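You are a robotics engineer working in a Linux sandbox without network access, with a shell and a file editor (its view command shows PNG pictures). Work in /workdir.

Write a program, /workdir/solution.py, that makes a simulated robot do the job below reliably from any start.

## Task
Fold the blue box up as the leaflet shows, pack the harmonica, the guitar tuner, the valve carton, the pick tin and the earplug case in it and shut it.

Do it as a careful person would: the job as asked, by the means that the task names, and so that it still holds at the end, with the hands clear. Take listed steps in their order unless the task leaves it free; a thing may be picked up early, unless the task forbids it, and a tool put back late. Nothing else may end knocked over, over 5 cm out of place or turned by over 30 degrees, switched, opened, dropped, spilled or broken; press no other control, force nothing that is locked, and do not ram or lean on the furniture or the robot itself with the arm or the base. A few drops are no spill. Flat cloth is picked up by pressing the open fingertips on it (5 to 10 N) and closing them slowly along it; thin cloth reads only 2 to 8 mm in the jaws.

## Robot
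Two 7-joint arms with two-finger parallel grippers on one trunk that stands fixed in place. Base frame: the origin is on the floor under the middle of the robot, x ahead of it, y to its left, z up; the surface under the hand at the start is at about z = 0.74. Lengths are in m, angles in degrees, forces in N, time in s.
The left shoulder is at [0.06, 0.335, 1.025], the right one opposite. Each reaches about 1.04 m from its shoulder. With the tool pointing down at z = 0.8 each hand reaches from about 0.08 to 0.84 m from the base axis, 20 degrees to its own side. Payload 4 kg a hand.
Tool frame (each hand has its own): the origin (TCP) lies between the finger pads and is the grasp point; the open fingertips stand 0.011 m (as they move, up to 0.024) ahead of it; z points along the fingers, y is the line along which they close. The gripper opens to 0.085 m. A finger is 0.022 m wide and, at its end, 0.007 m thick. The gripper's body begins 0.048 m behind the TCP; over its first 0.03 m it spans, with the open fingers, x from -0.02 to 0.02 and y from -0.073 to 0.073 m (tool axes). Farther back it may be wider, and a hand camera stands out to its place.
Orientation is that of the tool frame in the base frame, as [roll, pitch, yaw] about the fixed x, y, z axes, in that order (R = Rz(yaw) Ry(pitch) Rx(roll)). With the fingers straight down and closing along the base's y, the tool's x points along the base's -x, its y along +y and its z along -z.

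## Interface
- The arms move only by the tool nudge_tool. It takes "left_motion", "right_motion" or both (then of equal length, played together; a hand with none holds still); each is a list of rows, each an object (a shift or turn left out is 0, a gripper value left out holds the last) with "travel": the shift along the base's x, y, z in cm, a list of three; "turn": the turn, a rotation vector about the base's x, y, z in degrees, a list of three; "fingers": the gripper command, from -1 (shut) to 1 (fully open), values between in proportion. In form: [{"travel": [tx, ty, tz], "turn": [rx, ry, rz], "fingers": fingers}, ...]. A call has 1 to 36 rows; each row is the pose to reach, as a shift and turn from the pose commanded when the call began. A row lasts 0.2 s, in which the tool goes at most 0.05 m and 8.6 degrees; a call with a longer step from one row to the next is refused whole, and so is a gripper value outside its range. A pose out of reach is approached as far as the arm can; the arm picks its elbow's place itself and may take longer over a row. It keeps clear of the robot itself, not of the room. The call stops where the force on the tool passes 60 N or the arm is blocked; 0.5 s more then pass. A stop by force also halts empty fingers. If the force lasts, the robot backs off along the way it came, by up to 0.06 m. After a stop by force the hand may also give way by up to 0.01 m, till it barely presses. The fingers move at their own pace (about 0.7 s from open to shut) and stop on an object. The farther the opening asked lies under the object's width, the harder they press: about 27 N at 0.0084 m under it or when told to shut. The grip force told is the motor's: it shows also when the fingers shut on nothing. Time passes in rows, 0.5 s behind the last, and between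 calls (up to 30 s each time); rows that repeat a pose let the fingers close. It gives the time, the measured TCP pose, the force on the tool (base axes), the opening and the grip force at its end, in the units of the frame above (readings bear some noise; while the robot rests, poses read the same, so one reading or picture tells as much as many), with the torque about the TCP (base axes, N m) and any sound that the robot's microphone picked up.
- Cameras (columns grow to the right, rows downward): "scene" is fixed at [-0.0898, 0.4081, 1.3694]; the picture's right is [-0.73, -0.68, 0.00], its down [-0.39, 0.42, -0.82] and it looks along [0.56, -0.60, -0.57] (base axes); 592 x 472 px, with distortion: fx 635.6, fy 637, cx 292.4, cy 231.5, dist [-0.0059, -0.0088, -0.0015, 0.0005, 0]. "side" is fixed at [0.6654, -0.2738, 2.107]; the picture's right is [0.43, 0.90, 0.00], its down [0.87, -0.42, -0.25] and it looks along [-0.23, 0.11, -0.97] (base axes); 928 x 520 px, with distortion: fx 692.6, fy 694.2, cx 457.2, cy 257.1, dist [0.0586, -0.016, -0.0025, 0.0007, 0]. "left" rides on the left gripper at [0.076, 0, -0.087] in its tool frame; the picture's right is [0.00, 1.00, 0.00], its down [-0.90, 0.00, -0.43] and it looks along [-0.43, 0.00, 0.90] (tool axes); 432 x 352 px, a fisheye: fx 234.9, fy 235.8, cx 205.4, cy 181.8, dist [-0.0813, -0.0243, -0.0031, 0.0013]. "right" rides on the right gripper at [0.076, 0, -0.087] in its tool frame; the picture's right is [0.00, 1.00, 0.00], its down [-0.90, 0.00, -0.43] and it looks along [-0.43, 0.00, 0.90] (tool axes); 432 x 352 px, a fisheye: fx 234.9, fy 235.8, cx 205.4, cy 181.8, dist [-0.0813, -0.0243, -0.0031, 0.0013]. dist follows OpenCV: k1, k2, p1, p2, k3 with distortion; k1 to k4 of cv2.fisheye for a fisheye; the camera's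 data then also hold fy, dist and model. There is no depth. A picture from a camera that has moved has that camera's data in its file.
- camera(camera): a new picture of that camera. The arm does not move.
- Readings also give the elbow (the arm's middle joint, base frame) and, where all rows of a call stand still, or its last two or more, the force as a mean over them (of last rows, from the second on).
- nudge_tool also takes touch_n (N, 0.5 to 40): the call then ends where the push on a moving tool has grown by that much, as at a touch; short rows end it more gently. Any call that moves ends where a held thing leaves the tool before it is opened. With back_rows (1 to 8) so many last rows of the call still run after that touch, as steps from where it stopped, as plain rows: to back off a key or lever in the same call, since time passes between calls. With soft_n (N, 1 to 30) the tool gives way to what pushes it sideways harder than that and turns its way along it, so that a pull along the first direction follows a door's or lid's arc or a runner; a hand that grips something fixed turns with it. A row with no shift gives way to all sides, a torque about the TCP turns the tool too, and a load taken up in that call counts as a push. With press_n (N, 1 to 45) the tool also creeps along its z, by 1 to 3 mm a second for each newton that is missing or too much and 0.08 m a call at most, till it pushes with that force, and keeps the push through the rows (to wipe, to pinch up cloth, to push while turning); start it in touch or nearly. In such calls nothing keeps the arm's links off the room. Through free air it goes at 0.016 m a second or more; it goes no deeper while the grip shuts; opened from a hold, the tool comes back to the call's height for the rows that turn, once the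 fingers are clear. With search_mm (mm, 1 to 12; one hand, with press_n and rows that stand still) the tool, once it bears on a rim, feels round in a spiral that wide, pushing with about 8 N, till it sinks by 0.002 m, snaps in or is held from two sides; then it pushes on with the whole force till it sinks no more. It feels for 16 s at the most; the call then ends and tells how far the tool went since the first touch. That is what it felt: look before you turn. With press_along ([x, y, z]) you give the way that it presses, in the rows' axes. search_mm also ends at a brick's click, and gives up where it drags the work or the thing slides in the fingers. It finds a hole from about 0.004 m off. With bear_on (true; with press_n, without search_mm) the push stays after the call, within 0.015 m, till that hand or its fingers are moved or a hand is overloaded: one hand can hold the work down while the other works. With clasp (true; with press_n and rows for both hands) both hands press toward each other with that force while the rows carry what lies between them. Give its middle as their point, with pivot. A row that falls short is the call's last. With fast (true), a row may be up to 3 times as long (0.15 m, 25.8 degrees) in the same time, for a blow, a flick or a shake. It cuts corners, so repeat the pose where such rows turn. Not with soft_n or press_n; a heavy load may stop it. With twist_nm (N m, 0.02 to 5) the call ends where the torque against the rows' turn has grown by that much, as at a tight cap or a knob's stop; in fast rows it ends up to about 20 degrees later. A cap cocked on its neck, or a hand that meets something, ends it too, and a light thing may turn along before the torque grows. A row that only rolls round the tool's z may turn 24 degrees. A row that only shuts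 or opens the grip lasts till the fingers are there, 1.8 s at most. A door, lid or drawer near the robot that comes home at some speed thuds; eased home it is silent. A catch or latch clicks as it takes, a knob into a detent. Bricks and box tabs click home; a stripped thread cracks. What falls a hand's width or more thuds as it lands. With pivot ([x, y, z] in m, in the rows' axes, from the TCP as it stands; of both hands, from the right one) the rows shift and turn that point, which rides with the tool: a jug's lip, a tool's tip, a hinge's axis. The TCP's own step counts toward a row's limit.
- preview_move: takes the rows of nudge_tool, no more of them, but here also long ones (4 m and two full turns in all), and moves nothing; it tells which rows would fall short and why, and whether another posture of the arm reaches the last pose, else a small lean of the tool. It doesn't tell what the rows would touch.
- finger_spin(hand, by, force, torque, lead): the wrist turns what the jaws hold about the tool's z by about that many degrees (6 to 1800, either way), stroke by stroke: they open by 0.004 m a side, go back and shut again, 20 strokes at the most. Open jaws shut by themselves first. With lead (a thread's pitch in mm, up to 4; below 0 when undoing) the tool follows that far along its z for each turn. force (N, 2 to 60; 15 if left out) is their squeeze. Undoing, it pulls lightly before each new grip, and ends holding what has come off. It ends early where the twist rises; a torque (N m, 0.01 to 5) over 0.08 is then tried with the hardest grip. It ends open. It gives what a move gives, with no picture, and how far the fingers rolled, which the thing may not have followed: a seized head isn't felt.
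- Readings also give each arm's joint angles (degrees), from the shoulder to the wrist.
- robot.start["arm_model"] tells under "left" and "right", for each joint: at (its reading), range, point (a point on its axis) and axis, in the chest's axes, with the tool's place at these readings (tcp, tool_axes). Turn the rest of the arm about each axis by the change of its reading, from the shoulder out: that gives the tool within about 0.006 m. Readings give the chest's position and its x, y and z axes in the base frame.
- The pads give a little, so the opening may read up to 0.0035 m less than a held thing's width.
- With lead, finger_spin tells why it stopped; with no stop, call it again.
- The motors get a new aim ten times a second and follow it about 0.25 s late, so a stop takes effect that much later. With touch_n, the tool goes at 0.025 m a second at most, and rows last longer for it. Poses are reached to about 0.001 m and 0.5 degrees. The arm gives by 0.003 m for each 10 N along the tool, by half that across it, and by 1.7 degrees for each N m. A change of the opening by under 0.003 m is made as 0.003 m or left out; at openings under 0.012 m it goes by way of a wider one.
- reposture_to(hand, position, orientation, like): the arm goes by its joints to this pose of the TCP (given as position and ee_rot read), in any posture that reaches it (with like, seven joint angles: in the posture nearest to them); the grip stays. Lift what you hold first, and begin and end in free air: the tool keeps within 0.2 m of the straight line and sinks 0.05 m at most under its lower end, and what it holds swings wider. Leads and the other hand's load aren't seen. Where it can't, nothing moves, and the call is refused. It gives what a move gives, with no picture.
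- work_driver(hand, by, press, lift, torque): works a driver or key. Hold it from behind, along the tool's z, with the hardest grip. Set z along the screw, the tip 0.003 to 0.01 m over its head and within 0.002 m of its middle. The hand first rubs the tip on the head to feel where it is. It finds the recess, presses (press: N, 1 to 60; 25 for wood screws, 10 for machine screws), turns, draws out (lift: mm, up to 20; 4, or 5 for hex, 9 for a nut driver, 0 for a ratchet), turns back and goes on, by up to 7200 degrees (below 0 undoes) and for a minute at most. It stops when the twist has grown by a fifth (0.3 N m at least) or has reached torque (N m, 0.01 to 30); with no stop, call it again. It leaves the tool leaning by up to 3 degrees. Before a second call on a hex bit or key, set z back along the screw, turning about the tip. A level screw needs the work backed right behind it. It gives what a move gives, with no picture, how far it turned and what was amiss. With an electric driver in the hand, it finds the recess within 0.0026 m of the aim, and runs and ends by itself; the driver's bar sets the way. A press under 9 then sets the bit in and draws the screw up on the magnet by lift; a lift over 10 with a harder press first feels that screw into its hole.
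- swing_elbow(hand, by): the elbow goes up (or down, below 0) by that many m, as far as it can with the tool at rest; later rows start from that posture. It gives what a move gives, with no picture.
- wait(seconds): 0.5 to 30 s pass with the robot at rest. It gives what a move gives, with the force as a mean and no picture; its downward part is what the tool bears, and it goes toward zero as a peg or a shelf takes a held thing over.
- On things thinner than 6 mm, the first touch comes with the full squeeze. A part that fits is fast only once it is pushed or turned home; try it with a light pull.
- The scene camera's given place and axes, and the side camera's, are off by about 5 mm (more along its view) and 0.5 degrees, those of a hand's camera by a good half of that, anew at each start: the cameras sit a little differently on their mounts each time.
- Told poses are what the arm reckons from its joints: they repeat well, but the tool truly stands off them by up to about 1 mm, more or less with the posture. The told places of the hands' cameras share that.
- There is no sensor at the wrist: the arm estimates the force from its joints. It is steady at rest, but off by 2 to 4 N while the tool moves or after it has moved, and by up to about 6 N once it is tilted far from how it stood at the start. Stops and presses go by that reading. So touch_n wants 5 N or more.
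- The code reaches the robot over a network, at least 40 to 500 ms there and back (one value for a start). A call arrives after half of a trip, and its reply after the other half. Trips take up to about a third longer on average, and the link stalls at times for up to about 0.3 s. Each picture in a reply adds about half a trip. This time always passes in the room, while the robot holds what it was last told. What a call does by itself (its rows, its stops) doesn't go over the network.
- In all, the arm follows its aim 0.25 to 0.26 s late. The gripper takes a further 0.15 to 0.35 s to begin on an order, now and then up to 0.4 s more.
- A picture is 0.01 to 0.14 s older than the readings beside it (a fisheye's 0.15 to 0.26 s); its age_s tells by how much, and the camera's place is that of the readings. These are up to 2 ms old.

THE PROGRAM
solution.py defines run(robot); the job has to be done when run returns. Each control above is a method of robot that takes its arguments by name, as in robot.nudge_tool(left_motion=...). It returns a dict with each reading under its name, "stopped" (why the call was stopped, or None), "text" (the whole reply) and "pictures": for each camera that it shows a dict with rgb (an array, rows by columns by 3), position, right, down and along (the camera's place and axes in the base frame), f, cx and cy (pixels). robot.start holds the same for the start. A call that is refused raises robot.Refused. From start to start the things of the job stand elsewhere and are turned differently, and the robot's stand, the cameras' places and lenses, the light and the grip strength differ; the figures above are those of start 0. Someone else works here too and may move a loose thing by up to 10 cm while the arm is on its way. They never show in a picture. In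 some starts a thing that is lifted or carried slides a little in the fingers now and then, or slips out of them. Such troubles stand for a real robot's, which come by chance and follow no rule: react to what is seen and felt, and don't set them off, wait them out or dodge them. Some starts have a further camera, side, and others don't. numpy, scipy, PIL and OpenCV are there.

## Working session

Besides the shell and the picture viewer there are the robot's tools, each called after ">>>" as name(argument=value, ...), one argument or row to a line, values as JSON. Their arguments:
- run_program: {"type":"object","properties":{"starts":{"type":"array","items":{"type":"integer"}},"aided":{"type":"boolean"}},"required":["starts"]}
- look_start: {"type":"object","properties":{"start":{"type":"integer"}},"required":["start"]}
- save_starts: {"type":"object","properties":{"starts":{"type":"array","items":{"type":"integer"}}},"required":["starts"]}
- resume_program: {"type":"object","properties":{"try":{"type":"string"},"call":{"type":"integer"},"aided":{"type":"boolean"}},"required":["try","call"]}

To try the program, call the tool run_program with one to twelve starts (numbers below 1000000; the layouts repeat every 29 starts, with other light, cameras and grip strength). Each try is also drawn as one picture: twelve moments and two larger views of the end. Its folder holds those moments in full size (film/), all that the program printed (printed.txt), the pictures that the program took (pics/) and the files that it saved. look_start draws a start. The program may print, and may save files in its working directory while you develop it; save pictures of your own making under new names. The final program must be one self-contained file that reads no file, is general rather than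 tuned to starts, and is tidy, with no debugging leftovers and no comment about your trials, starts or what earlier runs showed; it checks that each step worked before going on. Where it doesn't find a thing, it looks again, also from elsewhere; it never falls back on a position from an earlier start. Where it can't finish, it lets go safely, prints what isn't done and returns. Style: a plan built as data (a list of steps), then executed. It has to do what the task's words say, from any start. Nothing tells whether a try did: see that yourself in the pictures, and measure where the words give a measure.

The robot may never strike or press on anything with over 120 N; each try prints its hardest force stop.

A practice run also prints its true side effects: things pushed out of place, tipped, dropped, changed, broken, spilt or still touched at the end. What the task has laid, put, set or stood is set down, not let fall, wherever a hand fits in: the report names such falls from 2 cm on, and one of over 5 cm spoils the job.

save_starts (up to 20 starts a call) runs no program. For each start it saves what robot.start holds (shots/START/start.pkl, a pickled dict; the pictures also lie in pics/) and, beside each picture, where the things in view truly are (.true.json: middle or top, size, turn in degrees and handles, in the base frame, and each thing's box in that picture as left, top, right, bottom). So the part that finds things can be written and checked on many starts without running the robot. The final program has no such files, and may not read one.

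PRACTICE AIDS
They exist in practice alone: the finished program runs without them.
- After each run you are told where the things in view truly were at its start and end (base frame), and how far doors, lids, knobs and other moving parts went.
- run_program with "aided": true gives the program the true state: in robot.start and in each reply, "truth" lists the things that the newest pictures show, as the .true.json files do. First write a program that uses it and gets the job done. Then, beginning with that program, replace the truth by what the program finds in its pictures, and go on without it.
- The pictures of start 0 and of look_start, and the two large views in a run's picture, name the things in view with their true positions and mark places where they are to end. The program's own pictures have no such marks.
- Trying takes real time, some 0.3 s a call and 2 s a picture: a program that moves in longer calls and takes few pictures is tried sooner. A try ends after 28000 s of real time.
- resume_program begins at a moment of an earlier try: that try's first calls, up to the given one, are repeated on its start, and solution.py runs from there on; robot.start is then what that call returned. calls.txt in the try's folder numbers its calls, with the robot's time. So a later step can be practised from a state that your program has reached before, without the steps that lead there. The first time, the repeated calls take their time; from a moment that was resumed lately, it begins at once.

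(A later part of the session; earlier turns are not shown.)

View /workdir/w/a.png

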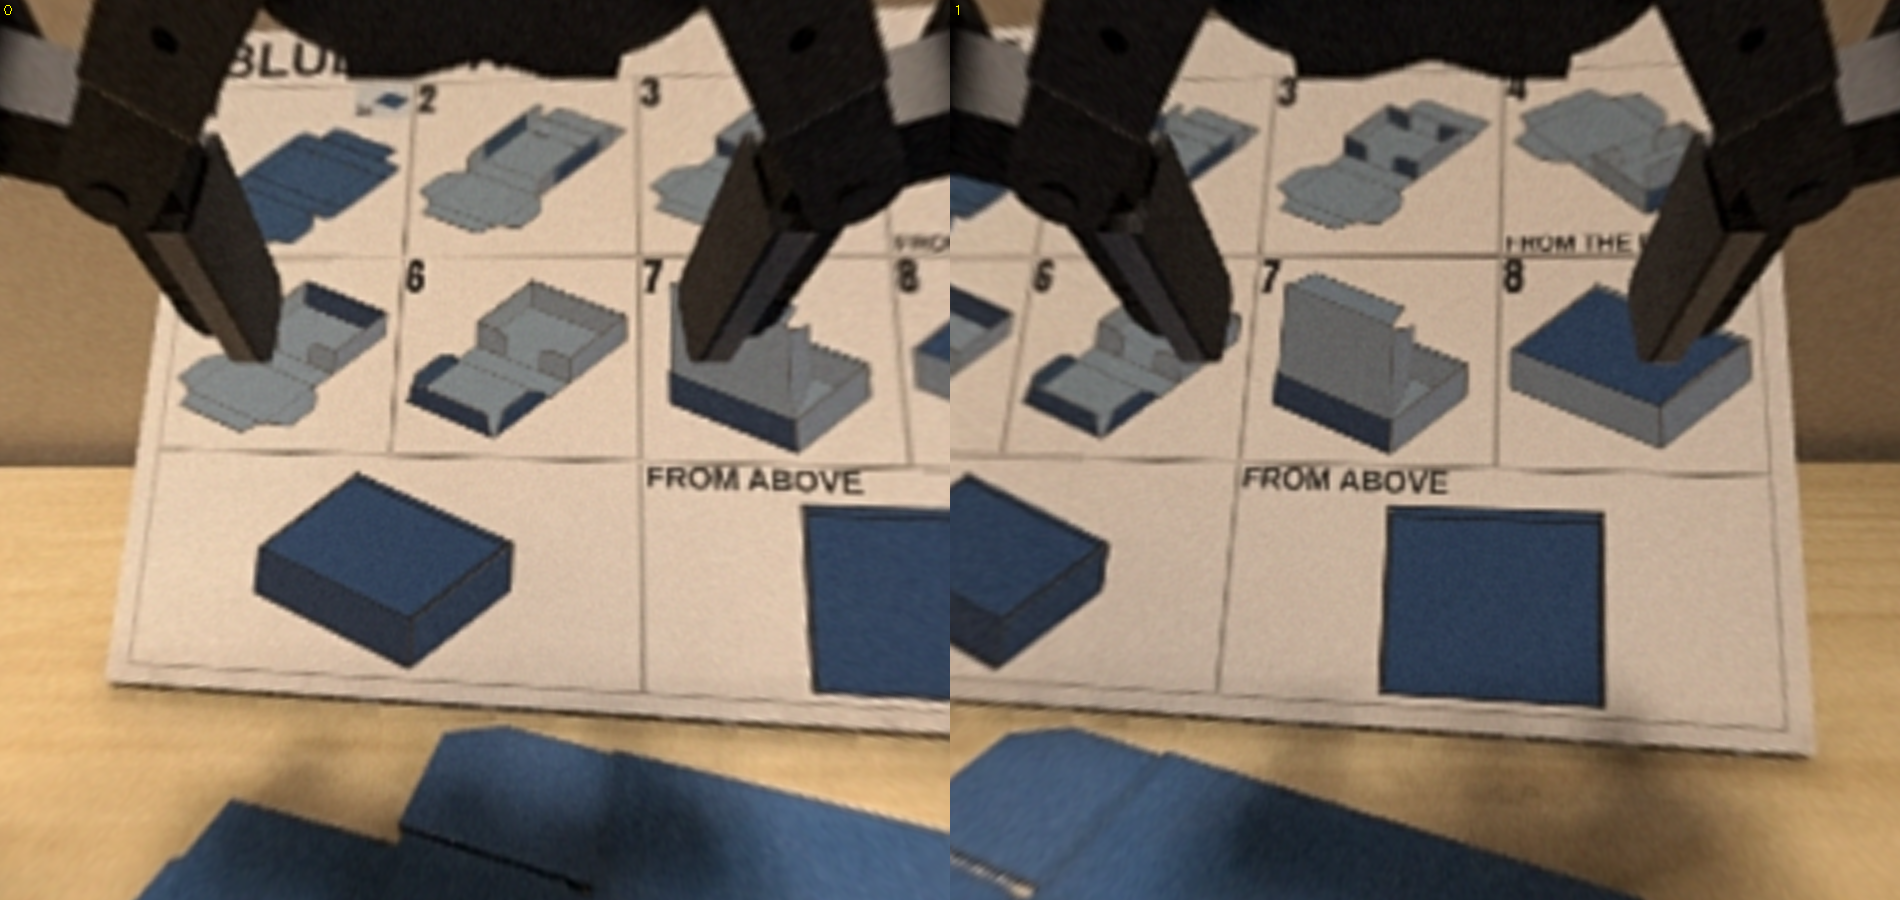

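View /workdir/w/b.png

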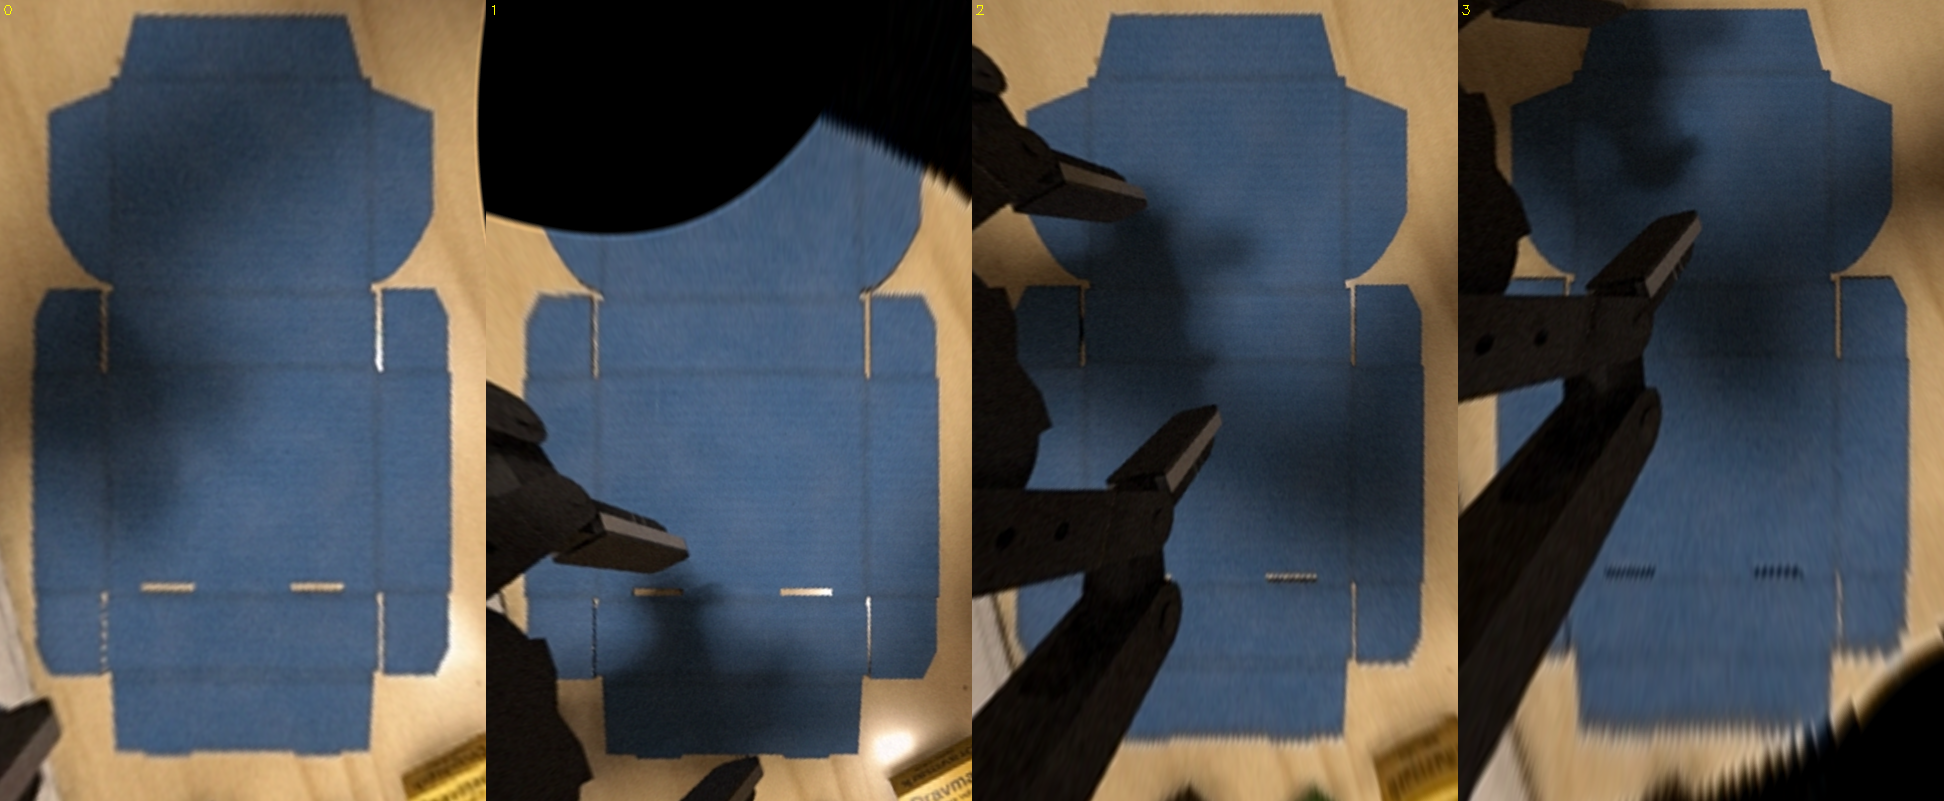

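```bash
cd /workdir/w; pip list 2>/dev/null | head -30; cat > lib.py <<'EOF'
import numpy as np, time, cv2, json
from scipy.spatial.transform import Rotation as Rot, Slerp
np.set_printoptions(precision=1,suppress=True,linewidth=200)
HANDS=('left','right')
def unit(v): v=np.asarray(v,float); return v/np.linalg.norm(v)
def tool(z,x):
    z=unit(z); x=np.asarray(x,float); x=unit(x-z*(x@z)); return Rot.from_matrix(np.c_[x,np.cross(z,x),z])
def rot(ax,deg): return Rot.from_rotvec(unit(ax)*np.radians(deg))
def tip_ahead(w):
    y=0.037-(0.0853-w)/2
    return 0.011+np.sqrt(0.0575**2-y*y)-0.044
class Dev:
    """box frame in mm; poses are of the fingertip middle"""
    def __init__(s,robot,c=None,yaw=None):
        s.r=robot; s.o=robot.start; s.P={}; s.R={}; s.w={}; s.T={}
        for h in HANDS: s.sync(h); s.w[h]=s.o[h+'_grip_width']
        s.note(s.o)
        if c is None: s.frame()
        else: s.setframe(c,yaw)
    def note(s,o):
        t=o.get('truth',[])
        s.fresh=set()
        for x in (t['things'] if isinstance(t,dict) else t): s.T[x['name']]=x; s.fresh.add(x['name'])
    def frame(s):
        b=s.T['blue box']; s.setframe(b['centre'][:2],b['yaw'])
    def setframe(s,c,yaw):
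        s.c=np.r_[c[0],c[1],0.74]; s.B=rot([0,0,1],yaw)
    def sync(s,h):
        s.P[h]=np.array(s.o[h+'_position']); s.R[h]=Rot.from_euler('xyz',s.o[h+'_ee_rot'],degrees=True)
    def W(s,p): return s.c+s.B.apply(np.asarray(p,float)/1000)
    def tip(s,h):
        R=Rot.from_euler('xyz',s.o[h+'_ee_rot'],degrees=True)
        p=np.array(s.o[h+'_position'])+R.apply([0,0,tip_ahead(s.o[h+'_grip_width'])])
        return s.B.inv().apply(p-s.c)*1000
    def force(s,h): return s.B.inv().apply(s.o[h+'_force'])
    def ang(s):
        return ' '.join(f"{''.join(w[0] for w in n[9:].split()) if len(n[9:].split())>1 else n[9:]}={t['now']:.0f}" for n,t in sorted(s.T.items()) if n.startswith('blue box') and 'now' in t and n in s.fresh and abs(t['now'])>0.4)
    def show(s,lab,hs):
        b=s.T.get('blue box')
        bx=f"box{s.B.inv().apply(np.array(b['centre'])-s.c)*1000} {b['yaw']:.0f}/{b['tilt']}" if b and 'blue box' in s.fresh else ''
        extra=[l for l in s.o['text'].split('\n') if l and not l.startswith(('t:','left_','right_','chest','left joints','right joints'))]
        print(f"{s.o['t']:.1f} {lab}",*[f"{h[0]}{s.tip(h)} F{s.force(h)} w{s.o[h+'_grip_width']*1000:.1f}" for h in hs],bx,s.ang(),s.o['stopped'] or '',*extra,flush=True)
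    def rows(s,h,path,step,astep):
        """path: list of (tip, R in box frame or None, width or None)"""
        out=[]; P,R,w=s.P[h],s.R[h],s.w[h]
        for q in path:
            p,r,f=(list(q)+[None,None])[:3]
            r=R if r is None else s.B*r
            w1=w if f is None else f/1000
            t0=P+R.apply([0,0,tip_ahead(w1)])
            t1=t0 if p is None else s.W(p)
            p1=t1-r.apply([0,0,tip_ahead(w1)])
            dw=(r*R.inv()).as_rotvec()
            n=int(max(np.linalg.norm(p1-P)*1000/step,np.degrees(np.linalg.norm(dw))/astep)+0.999) or 1
            for k in range(1,n+1):
                rk=Rot.from_rotvec(dw*k/n)*R
                out.append((t0+(t1-t0)*k/n-rk.apply([0,0,tip_ahead(w1)]),rk,w1 if f is not None else None))
            P,R,w=p1,r,w1
        return out
    def move(s,lab='',step=40,astep=8,left=None,right=None,**kw):
        rs={h:s.rows(h,p,step,astep) for h,p in (('left',left),('right',right)) if p is not None}
        n=max(map(len,rs.values()))
        for h in rs: rs[h]+=[rs[h][-1]]*(n-len(rs[h]))
        for a in range(0,n,36):
            args={}
            for h in rs:
                args[h+'_motion']=[dict(travel=list((p-s.P[h])*100),turn=list((r*s.R[h].inv()).as_rotvec(degrees=True)),**({} if w is None else {'fingers':float(np.clip(w/0.085*2-1,-1,1))})) for p,r,w in rs[h][a:a+36]]
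            s.o=s.r.nudge_tool(**args,**kw); s.note(s.o)
            for h in rs:
                p,r,_=rs[h][a:a+36][-1]; s.P[h],s.R[h]=p,r
                for _,_,w in rs[h][a:a+36]:
                    if w is not None: s.w[h]=w
                if s.o['stopped'] or 'press_n' in kw or 'soft_n' in kw: s.sync(h)
            if s.o['stopped']: break
        s.show(lab,rs); return s.o
    def look(s,*cams):
        for c in cams:
            o=s.r.camera(camera=c); s.note(o)
        print('   look',cams,s.ang(),flush=True)
        return o
    def wait(s,t,hs=HANDS):
        s.o=s.r.wait(seconds=t); s.note(s.o); s.show('wait',hs)
def lean(x,lx=0,ly=0):
    """tool down with its x along the box direction x; the hand leans by lx, ly degrees toward box +x, +y"""
    return tool([-np.tan(np.radians(lx)),-np.tan(np.radians(ly)),-1],x)
EOF
cat > ../solution.py <<'EOF'
import sys; sys.path.insert(0,'/workdir/w')
from lib import *
def run(robot):
    d=Dev(robot,[0.4757,-0.194],161.2)
    RL=lean([1,0,0],0,-25); RR=lean([1,0,0],0,0)
    d.move('pre',left=[([-40,-60,150],RL,0)],right=[([165,40,150],RR,0)])
    d.move('dn',left=[([-40,-40,15],RL)],right=[([165,40,15],RR)])
    d.move('touchL',left=[([-40,-40,-5],RL)],touch_n=6,step=3)
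    d.move('press',left=[(None,)]*3,press_n=20,bear_on=True,press_along=[0,0,-1])
    d.move('touchR',right=[([170,40,-5],RR)],touch_n=6,step=3)
    d.wait(0.5)
    z=d.tip('right')[2]
    d.move('up',right=[([170,40,z+2],RR)])
    d.move('edge',right=[([150,40,z+2],RR)],touch_n=6,step=2)
    d.look('scene')
    x=d.tip('right')[0]; L=53
    for a in (10,20,30,45,60):
        t=np.radians(a); r=L-1-a*0.02
        d.move(f'a{a}',right=[([x-L+r*np.cos(t),40,z+2+r*np.sin(t)*0.95],RR)],step=4)
    d.look('scene','right')
EOF
```

```text
(no output)
```

>>> run_program(
  starts=[0],
  aided=true,
)

```text
start 0: the program ran to its end; ended at 20 s after 16 calls; force stops 0; side effects: spares box is still touched; picture: runs/004_start0/film.png
truly, at the start (base frame, m): blue box middle [0.476, -0.194, 0.741], turned 161.0 degrees; harmonica middle [0.475, 0.194, 0.749], turned -141.0 degrees; blue box inside top [0.475, -0.196, 0.743], turned 161.0 degrees; guitar tuner middle [0.574, 0.054, 0.748], turned -70.0 degrees; valve carton middle [0.4, 0.049, 0.752], turned -171.0 degrees; pick tin middle [0.271, -0.041, 0.749], turned -9.0 degrees; earplug case middle [0.495, 0.074, 0.749], turned 32.0 degrees; blue box back wall middle [0.441, -0.297, 0.741], turned to -0.0 degrees (shut 90.0, open 0.0); blue box left side middle [0.592, -0.233, 0.741], turned to 0.0 degrees (shut 90.0, open 0.0); blue box left back ear middle [0.558, -0.335, 0.741], turned to 0.0 degrees (shut 90.0, open 0.0); blue box right side middle [0.359, -0.155, 0.741], turned to 0.0 degrees (shut 90.0, open 0.0); blue box front wall middle [0.51, -0.091, 0.741], turned to -0.0 degrees (shut 90.0, open 0.0); blue box right back ear middle [0.325, -0.256, 0.741], turned to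 0.0 degrees (shut 90.0, open 0.0); blue box lid middle [0.408, -0.394, 0.741], turned to 0.0 degrees (shut 90.0, open 0.0); box leaflet middle [0.752, -0.189, 0.873], turned -95.0 degrees; blue box left front ear middle [0.627, -0.131, 0.741], turned to -0.0 degrees (shut 90.0, open 0.0)
truly, at the end (base frame, m): blue box middle [0.478, -0.196, 0.741], turned 161.0 degrees; harmonica middle [0.475, 0.194, 0.749], turned -141.0 degrees; blue box inside top [0.477, -0.197, 0.743], turned 161.0 degrees; guitar tuner middle [0.574, 0.054, 0.748], turned -70.0 degrees; valve carton middle [0.4, 0.049, 0.752], turned -171.0 degrees; pick tin middle [0.271, -0.041, 0.749], turned -9.0 degrees; earplug case middle [0.495, 0.074, 0.749], turned 32.0 degrees; blue box front wall middle [0.512, -0.093, 0.741], turned to 0.0 degrees (shut 90.0, open 0.0); blue box right side middle [0.361, -0.157, 0.742], turned to 0.1 degrees (shut 90.0, open 0.0); blue box right back ear middle [0.327, -0.258, 0.742], turned to 0.1 degrees (shut 90.0, open 0.0); blue box left side middle [0.594, -0.235, 0.741], turned to 0.0 degrees (shut 90.0, open 0.0); blue box wall top middle [0.522, -0.065, 0.742], turned to -0.0 degrees (shut 90.0, open 0.0); blue box left front ear middle [0.629, -0.133, 0.742], turned to 0.0 degrees (shut 90.0, open 0.0); blue box inner wall middle [0.531, -0.037, 0.742], turned to -0.0 degrees (shut 90.0, open 0.0); blue box right front ear middle [0.395, -0.055, 0.742], turned to 0.0 degrees (shut 90.0, open 0.0); blue box back wall middle [0.443, -0.298, 0.741], turned to 0.0 degrees (shut 90.0, open 0.0)
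truly, parts that move: blue box back wall turns from 90 (shut) to 0 (open) degrees: -0 at the start, -0 to -0 on the way, 0 at the end; blue box left side turns from 90 (shut) to 0 (open) degrees: 0 at the start, 0 to 0 on the way, 0 at the end; blue box left back ear turns from 90 (shut) to 0 (open) degrees: 0 at the start, 0 to 0 on the way, 0 at the end; blue box right side turns from 90 (shut) to 0 (open) degrees: 0 at the start, 0 to 0.1 on the way, 0.1 at the end; blue box front wall turns from 90 (shut) to 0 (open) degrees: -0 at the start, -0 to -0 on the way, 0 at the end; blue box right back ear turns from 90 (shut) to 0 (open) degrees: 0 at the start, 0 to 0.1 on the way, 0.1 at the end; blue box lid turns from 90 (shut) to 0 (open) degrees: 0 at the start, 0 to 0 on the way, 0 at the end; blue box left front ear turns from 90 (shut) to 0 (open) degrees: -0 at the start, -0 to -0 on the way, 0 at the end
2.6 pre l[-40.3 -59.9 150.3] F[ 2.5 -0.9  0.2] w0.0 r[164.8  40.6 150.1] F[-0.5  0.7 -1.1] w0.0 box[-0.3 -0.1  1. ] 161/0  
4.2 dn l[-39.5 -39.7  15.2] F[ 0.3 -0.1  0.8] w0.0 r[165.8  39.9  15.6] F[ 0.7  0.4 -1.1] w0.0 box[-0.3 -0.1  1. ] 161/0  
6.1 touchL l[-39.7 -40.    3.4] F[ 2.5 -1.2  2.1] w0.0 box[-0.3 -0.1  1. ] 161/0  stopped in row 7 (left hand): the force on the tool changed by as much as was asked; the commanded pose now lies on the row's line, as far along as the tool got stopped in row 7 (left hand): the force on the tool changed by as much as was asked; the commanded pose now lies on the row's line, as far along as the tool got
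7.3 press l[-40.6 -39.    2.1] F[ 7.5 -3.6 17.5] w0.0 box[-0.6  0.8  1. ] 161/0  
9.4 touchR r[169.9  39.4  -0.4] F[0.1 0.8 0.6] w0.0 box[-0.6  0.8  1. ] 161/0  stopped in row 7 (right hand): the force on the tool changed by as much as was asked; the commanded pose now lies on the row's line, as far along as the tool got stopped in row 7 (right hand): the force on the tool changed by as much as was asked; the commanded pose now lies on the row's line, as far along as the tool got
10.5 wait l[-40.8 -39.    2.1] F[ 7.6 -3.4 19. ] w0.0 r[169.6  39.4  -0.3] F[-0.   0.6  0.5] w0.0 box[-0.6  0.8  1. ] 161/0  
11.3 up r[169.3  40.7   1.9] F[-0.   0.7  0.2] w0.0 box[-0.6  0.8  1. ] 161/0  
13.4 edge r[159.   41.    1.3] F[0.1 0.7 0.4] w0.0 box[-2.8  1.2  1. ] 161/0  stopped in row 8 (right hand): the force on the tool changed by as much as was asked; the commanded pose now lies on the row's line, as far along as the tool got stopped in row 8 (right hand): the force on the tool changed by as much as was asked; the commanded pose now lies on the row's line, as far along as the tool got
   look ('scene',) 
14.7 a10 r[157.6  39.4  10.3] F[-1.3  1.  -0.6] w0.0 box[-2.8  1.2  1. ] 161/0  
15.9 a20 r[154.8  39.   18.9] F[-0.1  1.2 -1.7] w0.0 box[-2.8  1.2  1. ] 161/0  
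17.1 a30 r[151.   39.2  26.6] F[ 1.1  1.5 -0.2] w0.0 box[-2.8  1.2  1. ] 161/0  
18.5 a45 r[142.7  39.4  35.9] F[ 0.5  0.9 -0.2] w0.0 box[-2.8  1.2  1. ] 161/0  
19.9 a60 r[131.7  39.7  44.2] F[ 1.6  1.4 -0.5] w0.0 box[-2.8  1.2  1. ] 161/0  
   look ('scene', 'right')
```

```bash
cd /workdir/w; sed -i "s/,s.o\['stopped'\] or '',\*extra/,*[e[:60] for e in extra]/" lib.py; cat ../runs/004_start0/calls.txt | head -10; cat > ../solution.py <<'EOF'
import sys; sys.path.insert(0,'/workdir/w')
from lib import *
def run(robot):
    d=Dev(robot,[0.4757,-0.194],161.2)
    RL=lean([1,0,0],0,-25); RR=lean([1,0,0],0,0)
    x,y,z=d.tip('right')
    for k in (1,2,3):
        d.move('in',right=[([x-k,y,0.8],RR)])
    x=x-3
    L=53
    for a in (3,6,10,15,20,30,45,60,75,90):
        t=np.radians(a); r=L-a*0.04
        d.move(f'a{a}',right=[([x-L+r*np.cos(t),40,0.8+r*np.sin(t)*0.95],RR)],step=4)
    d.look('scene','right')
EOF
```

```text
1 2.6 s nudge_tool
2 4.2 s nudge_tool
3 6.1 s nudge_tool
4 7.3 s nudge_tool
5 9.4 s nudge_tool
6 10.5 s wait
7 11.3 s nudge_tool
8 13.4 s nudge_tool
9 13.5 s camera
10 14.7 s nudge_tool
```

>>> resume_program(
  try="004_start0",
  call=9,
  aided=true,
)

```text
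start 0: the program ran to its end; ended at 27 s after 15 calls; force stops 0; side effects: spares box is still touched; picture: runs/005_start0/film.png
truly, at the start (base frame, m): blue box middle [0.476, -0.194, 0.741], turned 161.0 degrees; harmonica middle [0.475, 0.194, 0.749], turned -141.0 degrees; blue box inside top [0.475, -0.196, 0.743], turned 161.0 degrees; guitar tuner middle [0.574, 0.054, 0.748], turned -70.0 degrees; valve carton middle [0.4, 0.049, 0.752], turned -171.0 degrees; pick tin middle [0.271, -0.041, 0.749], turned -9.0 degrees; earplug case middle [0.495, 0.074, 0.749], turned 32.0 degrees; blue box back wall middle [0.441, -0.297, 0.741], turned to -0.0 degrees (shut 90.0, open 0.0); blue box left side middle [0.592, -0.233, 0.741], turned to 0.0 degrees (shut 90.0, open 0.0); blue box left back ear middle [0.558, -0.335, 0.741], turned to 0.0 degrees (shut 90.0, open 0.0); blue box right side middle [0.359, -0.155, 0.741], turned to 0.0 degrees (shut 90.0, open 0.0); blue box front wall middle [0.51, -0.091, 0.741], turned to -0.0 degrees (shut 90.0, open 0.0); blue box right back ear middle [0.325, -0.256, 0.741], turned to 0.0 degrees (shut 90.0, open 0.0); blue box lid middle [0.408, -0.394, 0.741], turned to 0.0 degrees (shut 90.0, open 0.0); box leaflet middle [0.752, -0.189, 0.873], turned -95.0 degrees; blue box left front ear middle [0.627, -0.131, 0.741], turned to -0.0 degrees (shut 90.0, open 0.0)
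truly, at the end (base frame, m): blue box middle [0.478, -0.197, 0.741], turned 162.0 degrees; harmonica middle [0.475, 0.194, 0.749], turned -141.0 degrees; blue box inside top [0.478, -0.198, 0.743], turned 162.0 degrees; guitar tuner middle [0.574, 0.054, 0.748], turned -70.0 degrees; valve carton middle [0.4, 0.049, 0.752], turned -171.0 degrees; pick tin middle [0.271, -0.041, 0.749], turned -9.0 degrees; earplug case middle [0.495, 0.074, 0.749], turned 32.0 degrees; blue box front wall middle [0.513, -0.094, 0.741], turned to 0.0 degrees (shut 90.0, open 0.0); blue box right side middle [0.362, -0.157, 0.742], turned to 0.8 degrees (shut 90.0, open 0.0); blue box left side middle [0.595, -0.236, 0.741], turned to 0.0 degrees (shut 90.0, open 0.0); blue box wall top middle [0.522, -0.065, 0.742], turned to -0.0 degrees (shut 90.0, open 0.0); blue box right back ear middle [0.328, -0.26, 0.742], turned to 0.1 degrees (shut 90.0, open 0.0); blue box left front ear middle [0.629, -0.133, 0.742], turned to 0.0 degrees (shut 90.0, open 0.0); blue box inner wall middle [0.532, -0.038, 0.742], turned to -0.0 degrees (shut 90.0, open 0.0); blue box back wall middle [0.444, -0.299, 0.741], turned to 0.0 degrees (shut 90.0, open 0.0); blue box right front ear middle [0.396, -0.056, 0.742], turned to 0.0 degrees (shut 90.0, open 0.0)
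truly, parts that move: blue box back wall turns from 90 (shut) to 0 (open) degrees: -0 at the start, -0 to -0 on the way, 0 at the end; blue box left side turns from 90 (shut) to 0 (open) degrees: 0 at the start, 0 to 0 on the way, 0 at the end; blue box left back ear turns from 90 (shut) to 0 (open) degrees: 0 at the start, 0 to 0 on the way, 0 at the end; blue box right side turns from 90 (shut) to 0 (open) degrees: 0 at the start, 0 to 3.7 on the way, 0.8 at the end; blue box front wall turns from 90 (shut) to 0 (open) degrees: -0 at the start, -0 to -0 on the way, 0 at the end; blue box right back ear turns from 90 (shut) to 0 (open) degrees: 0 at the start, 0 to 0.1 on the way, 0.1 at the end; blue box lid turns from 90 (shut) to 0 (open) degrees: 0 at the start, 0 to 0 on the way, 0 at the end; blue box left front ear turns from 90 (shut) to 0 (open) degrees: -0 at the start, -0 to -0 on the way, 0 at the end
14.3 in r[158.5  40.5   0.9] F[1.2 1.5 0.6] w0.0 box[-2.8  1.2  1. ] 161/0 
15.1 in r[158.4  40.5   1. ] F[2.7 2.2 0.8] w0.0 box[-2.8  1.2  1. ] 161/0 
15.9 in r[158.   40.7   1. ] F[3.2 2.3 1. ] w0.0 box[-2.8  1.2  1. ] 161/0 
16.7 a3 r[157.9  39.9   2.6] F[3.  1.9 0.2] w0.0 box[-2.8  1.2  1. ] 161/0 rs=2
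17.5 a6 r[157.   40.1   5.3] F[ 3.3  1.3 -1.8] w0.0 box[-2.8  1.2  1. ] 162/0 rs=4
18.3 a10 r[154.7  39.5   9.8] F[-0.2  2.1 -0.1] w0.0 box[-2.8  1.2  1. ] 162/0 rs=1
19.3 a15 r[153.7  39.9  14.1] F[1.1 2.2 0. ] w0.0 box[-2.8  1.2  1. ] 162/0 rs=1
20.2 a20 r[152.4  39.1  17.9] F[-0.4  1.  -0.1] w0.0 box[-2.8  1.2  1. ] 162/0 rs=1
21.4 a30 r[147.9  39.3  25.2] F[-0.1  0.5 -1.7] w0.0 box[-2.8  1.2  1. ] 162/0 rs=1
22.8 a45 r[139.2  39.1  35.6] F[ 0.1  1.4 -1.2] w0.0 box[-2.8  1.2  1. ] 162/0 rs=1
24.2 a60 r[128.5  39.3  42.4] F[ 2.   1.1 -1.3] w0.0 box[-2.8  1.2  1. ] 162/0 rs=1
25.6 a75 r[116.3  39.8  46.2] F[-0.3  1.1 -0.2] w0.0 box[-2.8  1.2  1. ] 162/0 rs=1
27.0 a90 r[103.1  39.7  47.3] F[ 0.6  1.7 -0.9] w0.0 box[-3.1  2.1  1. ] 162/0 rs=1
   look ('scene', 'right') rs=1
```

```bash
cd /workdir/w; cat > ../solution.py <<'EOF'
import sys; sys.path.insert(0,'/workdir/w')
from lib import *
def run(robot):
    d=Dev(robot,[0.4757,-0.194],161.2)
    d.move('press',left=[(None,)]*4,press_n=32,bear_on=True,press_along=[0,0,-1])
    def trial(R,w,off,over,z0,y=30):
        print('--- trial',w,over,z0)
        e=150+d.B.inv().apply(np.array(d.T['blue box']['centre'])-d.c)[0]*1000
        o=np.array(off)
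        d.move('pre',right=[(d.tip('right')+[5,0,10],),(o+[e+5,y,20],R,w),(o+[e+5,y,20],R,w),(o+[e+5,y,z0],R),(o+[e-over,y,z0],R)],step=10)
        L=53
        for a in (4,8,14,22):
            t=np.radians(a)
            d.move(f'a{a}',right=[(o+[e-over-L+L*np.cos(t),y,z0+L*np.sin(t)],R)],step=4)
    RR=lean([1,0,0],0,0)
    trial(RR,0,[11,0,0],7,0.3)
    R=lean([0,1,0],6,0)
    trial(R,85,-R.apply([0,1,0])*42.6*np.sign(R.apply([0,1,0])[0]),5,1.0)
    d.look('scene','right')
EOF
```

```text
(no output)
```

>>> resume_program(
  try="004_start0",
  call=9,
  aided=true,
)

```text
start 0: the program ran to its end; ended at 29 s after 13 calls; force stops 0; side effects: spares box is still touched; picture: runs/006_start0/film.png
truly, at the start (base frame, m): blue box middle [0.476, -0.194, 0.741], turned 161.0 degrees; harmonica middle [0.475, 0.194, 0.749], turned -141.0 degrees; blue box inside top [0.475, -0.196, 0.743], turned 161.0 degrees; guitar tuner middle [0.574, 0.054, 0.748], turned -70.0 degrees; valve carton middle [0.4, 0.049, 0.752], turned -171.0 degrees; pick tin middle [0.271, -0.041, 0.749], turned -9.0 degrees; earplug case middle [0.495, 0.074, 0.749], turned 32.0 degrees; blue box back wall middle [0.441, -0.297, 0.741], turned to -0.0 degrees (shut 90.0, open 0.0); blue box left side middle [0.592, -0.233, 0.741], turned to 0.0 degrees (shut 90.0, open 0.0); blue box left back ear middle [0.558, -0.335, 0.741], turned to 0.0 degrees (shut 90.0, open 0.0); blue box right side middle [0.359, -0.155, 0.741], turned to 0.0 degrees (shut 90.0, open 0.0); blue box front wall middle [0.51, -0.091, 0.741], turned to -0.0 degrees (shut 90.0, open 0.0); blue box right back ear middle [0.325, -0.256, 0.741], turned to 0.0 degrees (shut 90.0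, open 0.0); blue box lid middle [0.408, -0.394, 0.741], turned to 0.0 degrees (shut 90.0, open 0.0); box leaflet middle [0.752, -0.189, 0.873], turned -95.0 degrees; blue box left front ear middle [0.627, -0.131, 0.741], turned to -0.0 degrees (shut 90.0, open 0.0)
truly, at the end (base frame, m): blue box middle [0.481, -0.198, 0.741], turned 162.0 degrees; harmonica middle [0.475, 0.194, 0.749], turned -141.0 degrees; blue box inside top [0.48, -0.2, 0.743], turned 162.0 degrees; guitar tuner middle [0.574, 0.054, 0.748], turned -70.0 degrees; valve carton middle [0.4, 0.049, 0.752], turned -171.0 degrees; pick tin middle [0.271, -0.041, 0.749], turned -9.0 degrees; earplug case middle [0.495, 0.074, 0.749], turned 32.0 degrees; blue box right side middle [0.364, -0.16, 0.741], turned to 0.0 degrees (shut 90.0, open 0.0); blue box front wall middle [0.514, -0.095, 0.742], turned to 0.1 degrees (shut 90.0, open 0.0); blue box right back ear middle [0.33, -0.262, 0.742], turned to 0.1 degrees (shut 90.0, open 0.0); blue box left side middle [0.598, -0.237, 0.742], turned to 0.1 degrees (shut 90.0, open 0.0); blue box wall top middle [0.524, -0.067, 0.742], turned to -0.0 degrees (shut 90.0, open 0.0); blue box left front ear middle [0.631, -0.134, 0.742], turned to 0.0 degrees (shut 90.0, open 0.0); blue box inner wall middle [0.533, -0.039, 0.742], turned to -0.0 degrees (shut 90.0, open 0.0); blue box back wall middle [0.447, -0.301, 0.741], turned to 0.0 degrees (shut 90.0, open 0.0); blue box right front ear middle [0.397, -0.058, 0.742], turned to 0.0 degrees (shut 90.0, open 0.0)
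truly, parts that move: blue box back wall turns from 90 (shut) to 0 (open) degrees: -0 at the start, -0 to -0 on the way, 0 at the end; blue box left side turns from 90 (shut) to 0 (open) degrees: 0 at the start, 0 to 0.1 on the way, 0.1 at the end; blue box left back ear turns from 90 (shut) to 0 (open) degrees: 0 at the start, 0 to 0 on the way, 0 at the end; blue box right side turns from 90 (shut) to 0 (open) degrees: 0 at the start, 0 to 6.2 on the way, 0 at the end; blue box front wall turns from 90 (shut) to 0 (open) degrees: -0 at the start, -0 to 0.1 on the way, 0.1 at the end; blue box right back ear turns from 90 (shut) to 0 (open) degrees: 0 at the start, 0 to 0.1 on the way, 0.1 at the end; blue box lid turns from 90 (shut) to 0 (open) degrees: 0 at the start, 0 to 0 on the way, 0 at the end; blue box left front ear turns from 90 (shut) to 0 (open) degrees: -0 at the start, -0 to -0 on the way, 0 at the end
14.9 press l[-42.1 -38.8   1.9] F[13.6 -6.1 31.9] w0.0 box[-2.8  1.2  1. ] 161/0 
--- trial 0 7 0.3
17.3 pre r[155.6  31.4  -0.1] F[7.7 2.8 0.6] w0.0 box[-5.   1.5  1. ] 162/0 
18.1 a4 r[155.5  31.5   3. ] F[ 7.3  3.1 -0.8] w0.0 box[-5.4  2.4  1. ] 162/0 rs=3
18.9 a8 r[154.6  31.3   6.2] F[ 6.4  3.2 -1.7] w0.0 box[-5.4  2.4  1. ] 162/0 rs=6
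19.9 a14 r[150.2  29.2  13.3] F[-0.1  0.8 -0.4] w0.0 box[-5.4  2.4  1. ] 162/0 
20.8 a22 r[147.8  28.9  20.4] F[ 1.3  0.9 -1.3] w0.0 box[-5.4  2.4  1. ] 162/0 
--- trial 85 5 1.0
25.0 pre r[99.3 29.1  6.6] F[2.4 0.9 2.1] w85.3 box[-6.3  2.1  1. ] 162/0 
25.8 a4 r[97.6 28.9  9.1] F[-0.3  0.8 -0.4] w85.3 box[-6.3  2.1  1. ] 162/0 
26.6 a8 r[97.1 29.3 12.7] F[-0.1  1.2 -0.5] w85.3 box[-6.3  2.1  1. ] 162/0 
27.6 a14 r[95.9 29.4 18.8] F[-0.1  2.  -1.5] w85.3 box[-6.3  2.1  1. ] 162/0 
28.6 a22 r[93.2 29.5 25.9] F[ 0.2  1.3 -1.3] w85.3 box[-6.3  2.1  1. ] 162/0 
   look ('scene', 'right')
```

```bash
cd /workdir/w; cat > ../solution.py <<'EOF'
import sys; sys.path.insert(0,'/workdir/w')
from lib import *
def run(robot):
    d=Dev(robot,[0.4757,-0.194],161.2)
    sh=d.show; d.show=lambda *a:None
    def probe(lab,p,R,w,z0=14):
        d.move(right=[(d.tip('right')*[1,1,0]+[0,0,max(40,d.tip('right')[2])],),(list(p)+[z0+25],R,w),(list(p)+[z0],R,w)])
        d.move(right=[(list(p)+[z0-22],R)],touch_n=5,step=2)
        a=d.tip('right')[2]; f=d.force('right')
        d.move(right=[(d.tip('right')-[0,0,3],)]*3)
        print(lab,round(a,2),f,'then',d.tip('right'),d.force('right'),flush=True)
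    T=[-150,330]; 
    T=[190,-20]
    probe('table',T,lean([1,0,0]),0)
    probe('card',[120,-20],lean([1,0,0]),0)
    probe('base',[50,-20],lean([1,0,0]),0)
    for a in (15,30,45,60):
        probe(f'closed lean y {a}',[50,-20],lean([1,0,0],0,a),0,20)
    for a in (15,30,45,60):
        probe(f'closed lean x {a}',[50,-20],lean([0,-1,0],0,a),0,22)
    probe('open',[50,-20],lean([1,0,0]),85)
    for a in (10,30,50):
        probe(f'open lean y {a} (minus inner corner {42.6*np.sin(np.radians(a)):.1f})',[50,-20],lean([1,0,0],0,a),85,18+42.6*np.sin(np.radians(a)))
    d.look('right')
EOF
```

```text
(no output)
```

>>> run_program(
  starts=[0],
)

```text
start 0: the program ran to its end; ended at 87 s after 46 calls; force stops 0; side effects: spares box is still touched; picture: runs/007_start0/film.png
truly, at the start (base frame, m): blue box middle [0.476, -0.194, 0.741], turned 161.0 degrees; harmonica middle [0.475, 0.194, 0.749], turned -141.0 degrees; blue box inside top [0.475, -0.196, 0.743], turned 161.0 degrees; guitar tuner middle [0.574, 0.054, 0.748], turned -70.0 degrees; valve carton middle [0.4, 0.049, 0.752], turned -171.0 degrees; pick tin middle [0.271, -0.041, 0.749], turned -9.0 degrees; earplug case middle [0.495, 0.074, 0.749], turned 32.0 degrees; blue box back wall middle [0.441, -0.297, 0.741], turned to -0.0 degrees (shut 90.0, open 0.0); blue box left side middle [0.592, -0.233, 0.741], turned to 0.0 degrees (shut 90.0, open 0.0); blue box left back ear middle [0.558, -0.335, 0.741], turned to 0.0 degrees (shut 90.0, open 0.0); blue box right side middle [0.359, -0.155, 0.741], turned to 0.0 degrees (shut 90.0, open 0.0); blue box front wall middle [0.51, -0.091, 0.741], turned to -0.0 degrees (shut 90.0, open 0.0); blue box right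 back ear middle [0.325, -0.256, 0.741], turned to 0.0 degrees (shut 90.0, open 0.0); blue box lid middle [0.408, -0.394, 0.741], turned to 0.0 degrees (shut 90.0, open 0.0); box leaflet middle [0.752, -0.189, 0.873], turned -95.0 degrees; blue box left front ear middle [0.627, -0.131, 0.741], turned to -0.0 degrees (shut 90.0, open 0.0)
truly, at the end (base frame, m): blue box middle [0.477, -0.189, 0.741], turned 161.0 degrees; harmonica middle [0.475, 0.194, 0.749], turned -141.0 degrees; blue box inside top [0.477, -0.191, 0.743], turned 161.0 degrees; guitar tuner middle [0.574, 0.054, 0.748], turned -70.0 degrees; valve carton middle [0.4, 0.049, 0.752], turned -171.0 degrees; pick tin middle [0.271, -0.041, 0.749], turned -9.0 degrees; earplug case middle [0.495, 0.074, 0.749], turned 32.0 degrees; blue box right side middle [0.361, -0.15, 0.742], turned to 0.0 degrees (shut 90.0, open 0.0); blue box front wall middle [0.512, -0.087, 0.742], turned to 0.0 degrees (shut 90.0, open 0.0); blue box right front ear middle [0.396, -0.048, 0.742], turned to 0.0 degrees (shut 90.0, open 0.0); blue box back wall middle [0.442, -0.292, 0.741], turned to 0.0 degrees (shut 90.0, open 0.0); blue box right back ear middle [0.326, -0.252, 0.742], turned to 0.0 degrees (shut 90.0, open 0.0); blue box wall top middle [0.522, -0.059, 0.742], turned to -0.0 degrees (shut 90.0, open 0.0); blue box inner wall middle [0.531, -0.031, 0.742], turned to -0.0 degrees (shut 90.0, open 0.0); blue box left side middle [0.594, -0.229, 0.742], turned to 0.0 degrees (shut 90.0, open 0.0); blue box left front ear middle [0.628, -0.127, 0.742], turned to -0.0 degrees (shut 90.0, open 0.0)
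truly, parts that move: blue box back wall turns from 90 (shut) to 0 (open) degrees: -0 at the start, -0 to -0 on the way, 0 at the end; blue box left side turns from 90 (shut) to 0 (open) degrees: 0 at the start, 0 to 0 on the way, 0 at the end; blue box left back ear turns from 90 (shut) to 0 (open) degrees: 0 at the start, 0 to 0 on the way, 0 at the end; blue box right side turns from 90 (shut) to 0 (open) degrees: 0 at the start, 0 to 0 on the way, 0 at the end; blue box front wall turns from 90 (shut) to 0 (open) degrees: -0 at the start, -0 to -0 on the way, 0 at the end; blue box right back ear turns from 90 (shut) to 0 (open) degrees: 0 at the start, 0 to 0 on the way, 0 at the end; blue box lid turns from 90 (shut) to 0 (open) degrees: 0 at the start, 0 to 0 on the way, 0 at the end; blue box left front ear turns from 90 (shut) to 0 (open) degrees: -0 at the start, -0 to -0 on the way, -0 at the end
table -0.82 [1.3 1.6 1.2] then [190.1 -19.9  -0.8] [1.7 2.5 8.8]
card 2.38 [0.6 1.1 0.5] then [119.7 -20.3   2.2] [1.2 2.3 7.1]
base 2.38 [0.3 1.  0.6] then [ 50.  -20.    2.3] [1.2 2.2 6.5]
closed lean y 15 3.31 [0.8 1.6 2.1] then [ 50.2 -19.5   2.8] [1.6 2.7 6.7]
closed lean y 30 4.38 [1.7 1.8 1.6] then [ 49.6 -20.2   4. ] [0.9 3.2 6.6]
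closed lean y 45 5.94 [ 0.7  1.3 -0.9] then [ 50.6 -19.8   5.9] [1.2 2.4 5.7]
closed lean y 60 20.69 [ 2.5  2.1 -0.6] then [ 52.8 -28.6  17.7] [ 1.   2.  -0.3]
closed lean x 15 5.09 [0.4 0.1 0.4] then [ 50.4 -19.8   4.9] [1.6 1.3 7. ]
closed lean x 30 7.8 [ 2.2  2.  -0.3] then [ 49.6 -20.3   7.6] [2.7 2.5 6.2]
closed lean x 45 10.5 [-1.4  1.9 -0.5] then [ 50.3 -19.5  10.2] [-0.5  3.9  6.4]
closed lean x 60 32.8 [ 1.   1.8 -2.5] then [ 58.6 -42.5  29.8] [ 2.2  2.6 -2.2]
open 2.49 [0.4 2.6 1. ] then [ 50.2 -20.1   2.5] [1.4 3.6 6.4]
open lean y 10 (minus inner corner 7.4) 10.14 [1.  0.9 0.1] then [ 49.  -19.1   9.5] [-0.2  1.7  4.2]
open lean y 30 (minus inner corner 21.3) 22.57 [0.6 2.  1.4] then [ 50.6 -18.5  21.1] [1.5 4.3 4.1]
open lean y 50 (minus inner corner 32.6) 41.02 [ 1.9  1.8 -0.3] then [ 50.2 -20.1  39. ] [1.6 3.8 2. ]
   look ('right',)
```

```bash
cd /workdir/w; cat > ../solution.py <<'EOF'
import sys; sys.path.insert(0,'/workdir/w')
from lib import *
def run(robot):
    d=Dev(robot,[0.4757,-0.194],161.2)
    d.move('press',left=[(None,)]*4,press_n=32,bear_on=True,press_along=[0,0,-1])
    def trial(R,w,off,over,z0,angs,y=0):
        print('--- trial',w,over,z0)
        e=150+d.B.inv().apply(np.array(d.T['blue box']['centre'])-d.c)[0]*1000
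        o=np.array(off)
        d.move('pre',right=[(d.tip('right')+[15,0,10],),(o+[e+7,y,20],R,w),(o+[e+7,y,20],R,w),(o+[e+7,y,z0],R)],step=10)
        d.move('pre',right=[(o+[e-over,y,z0],R)],step=4)
        L=53
        for a in angs:
            t=np.radians(a)
            d.move(f'a{a}',right=[(o+[e-over-L+L*np.cos(t),y,z0+L*np.sin(t)],R)],step=4)
    R=lean([0,1,0],3,0)
    trial(R,85,-R.apply([0,1,0])*42.6*np.sign(R.apply([0,1,0])[0]),8,-0.6,(3,6,9,12,16))
    d.move('out',right=[(d.tip('right')+[10,0,30],)])
    RR=lean([1,0,0],0,0)
    trial(RR,0,[11,0,0],15,-0.8,(3,6,9,12,16,22,30,40,50))
    d.look('scene','right')
    d.wait(1)
EOF
```

```text
(no output)
```

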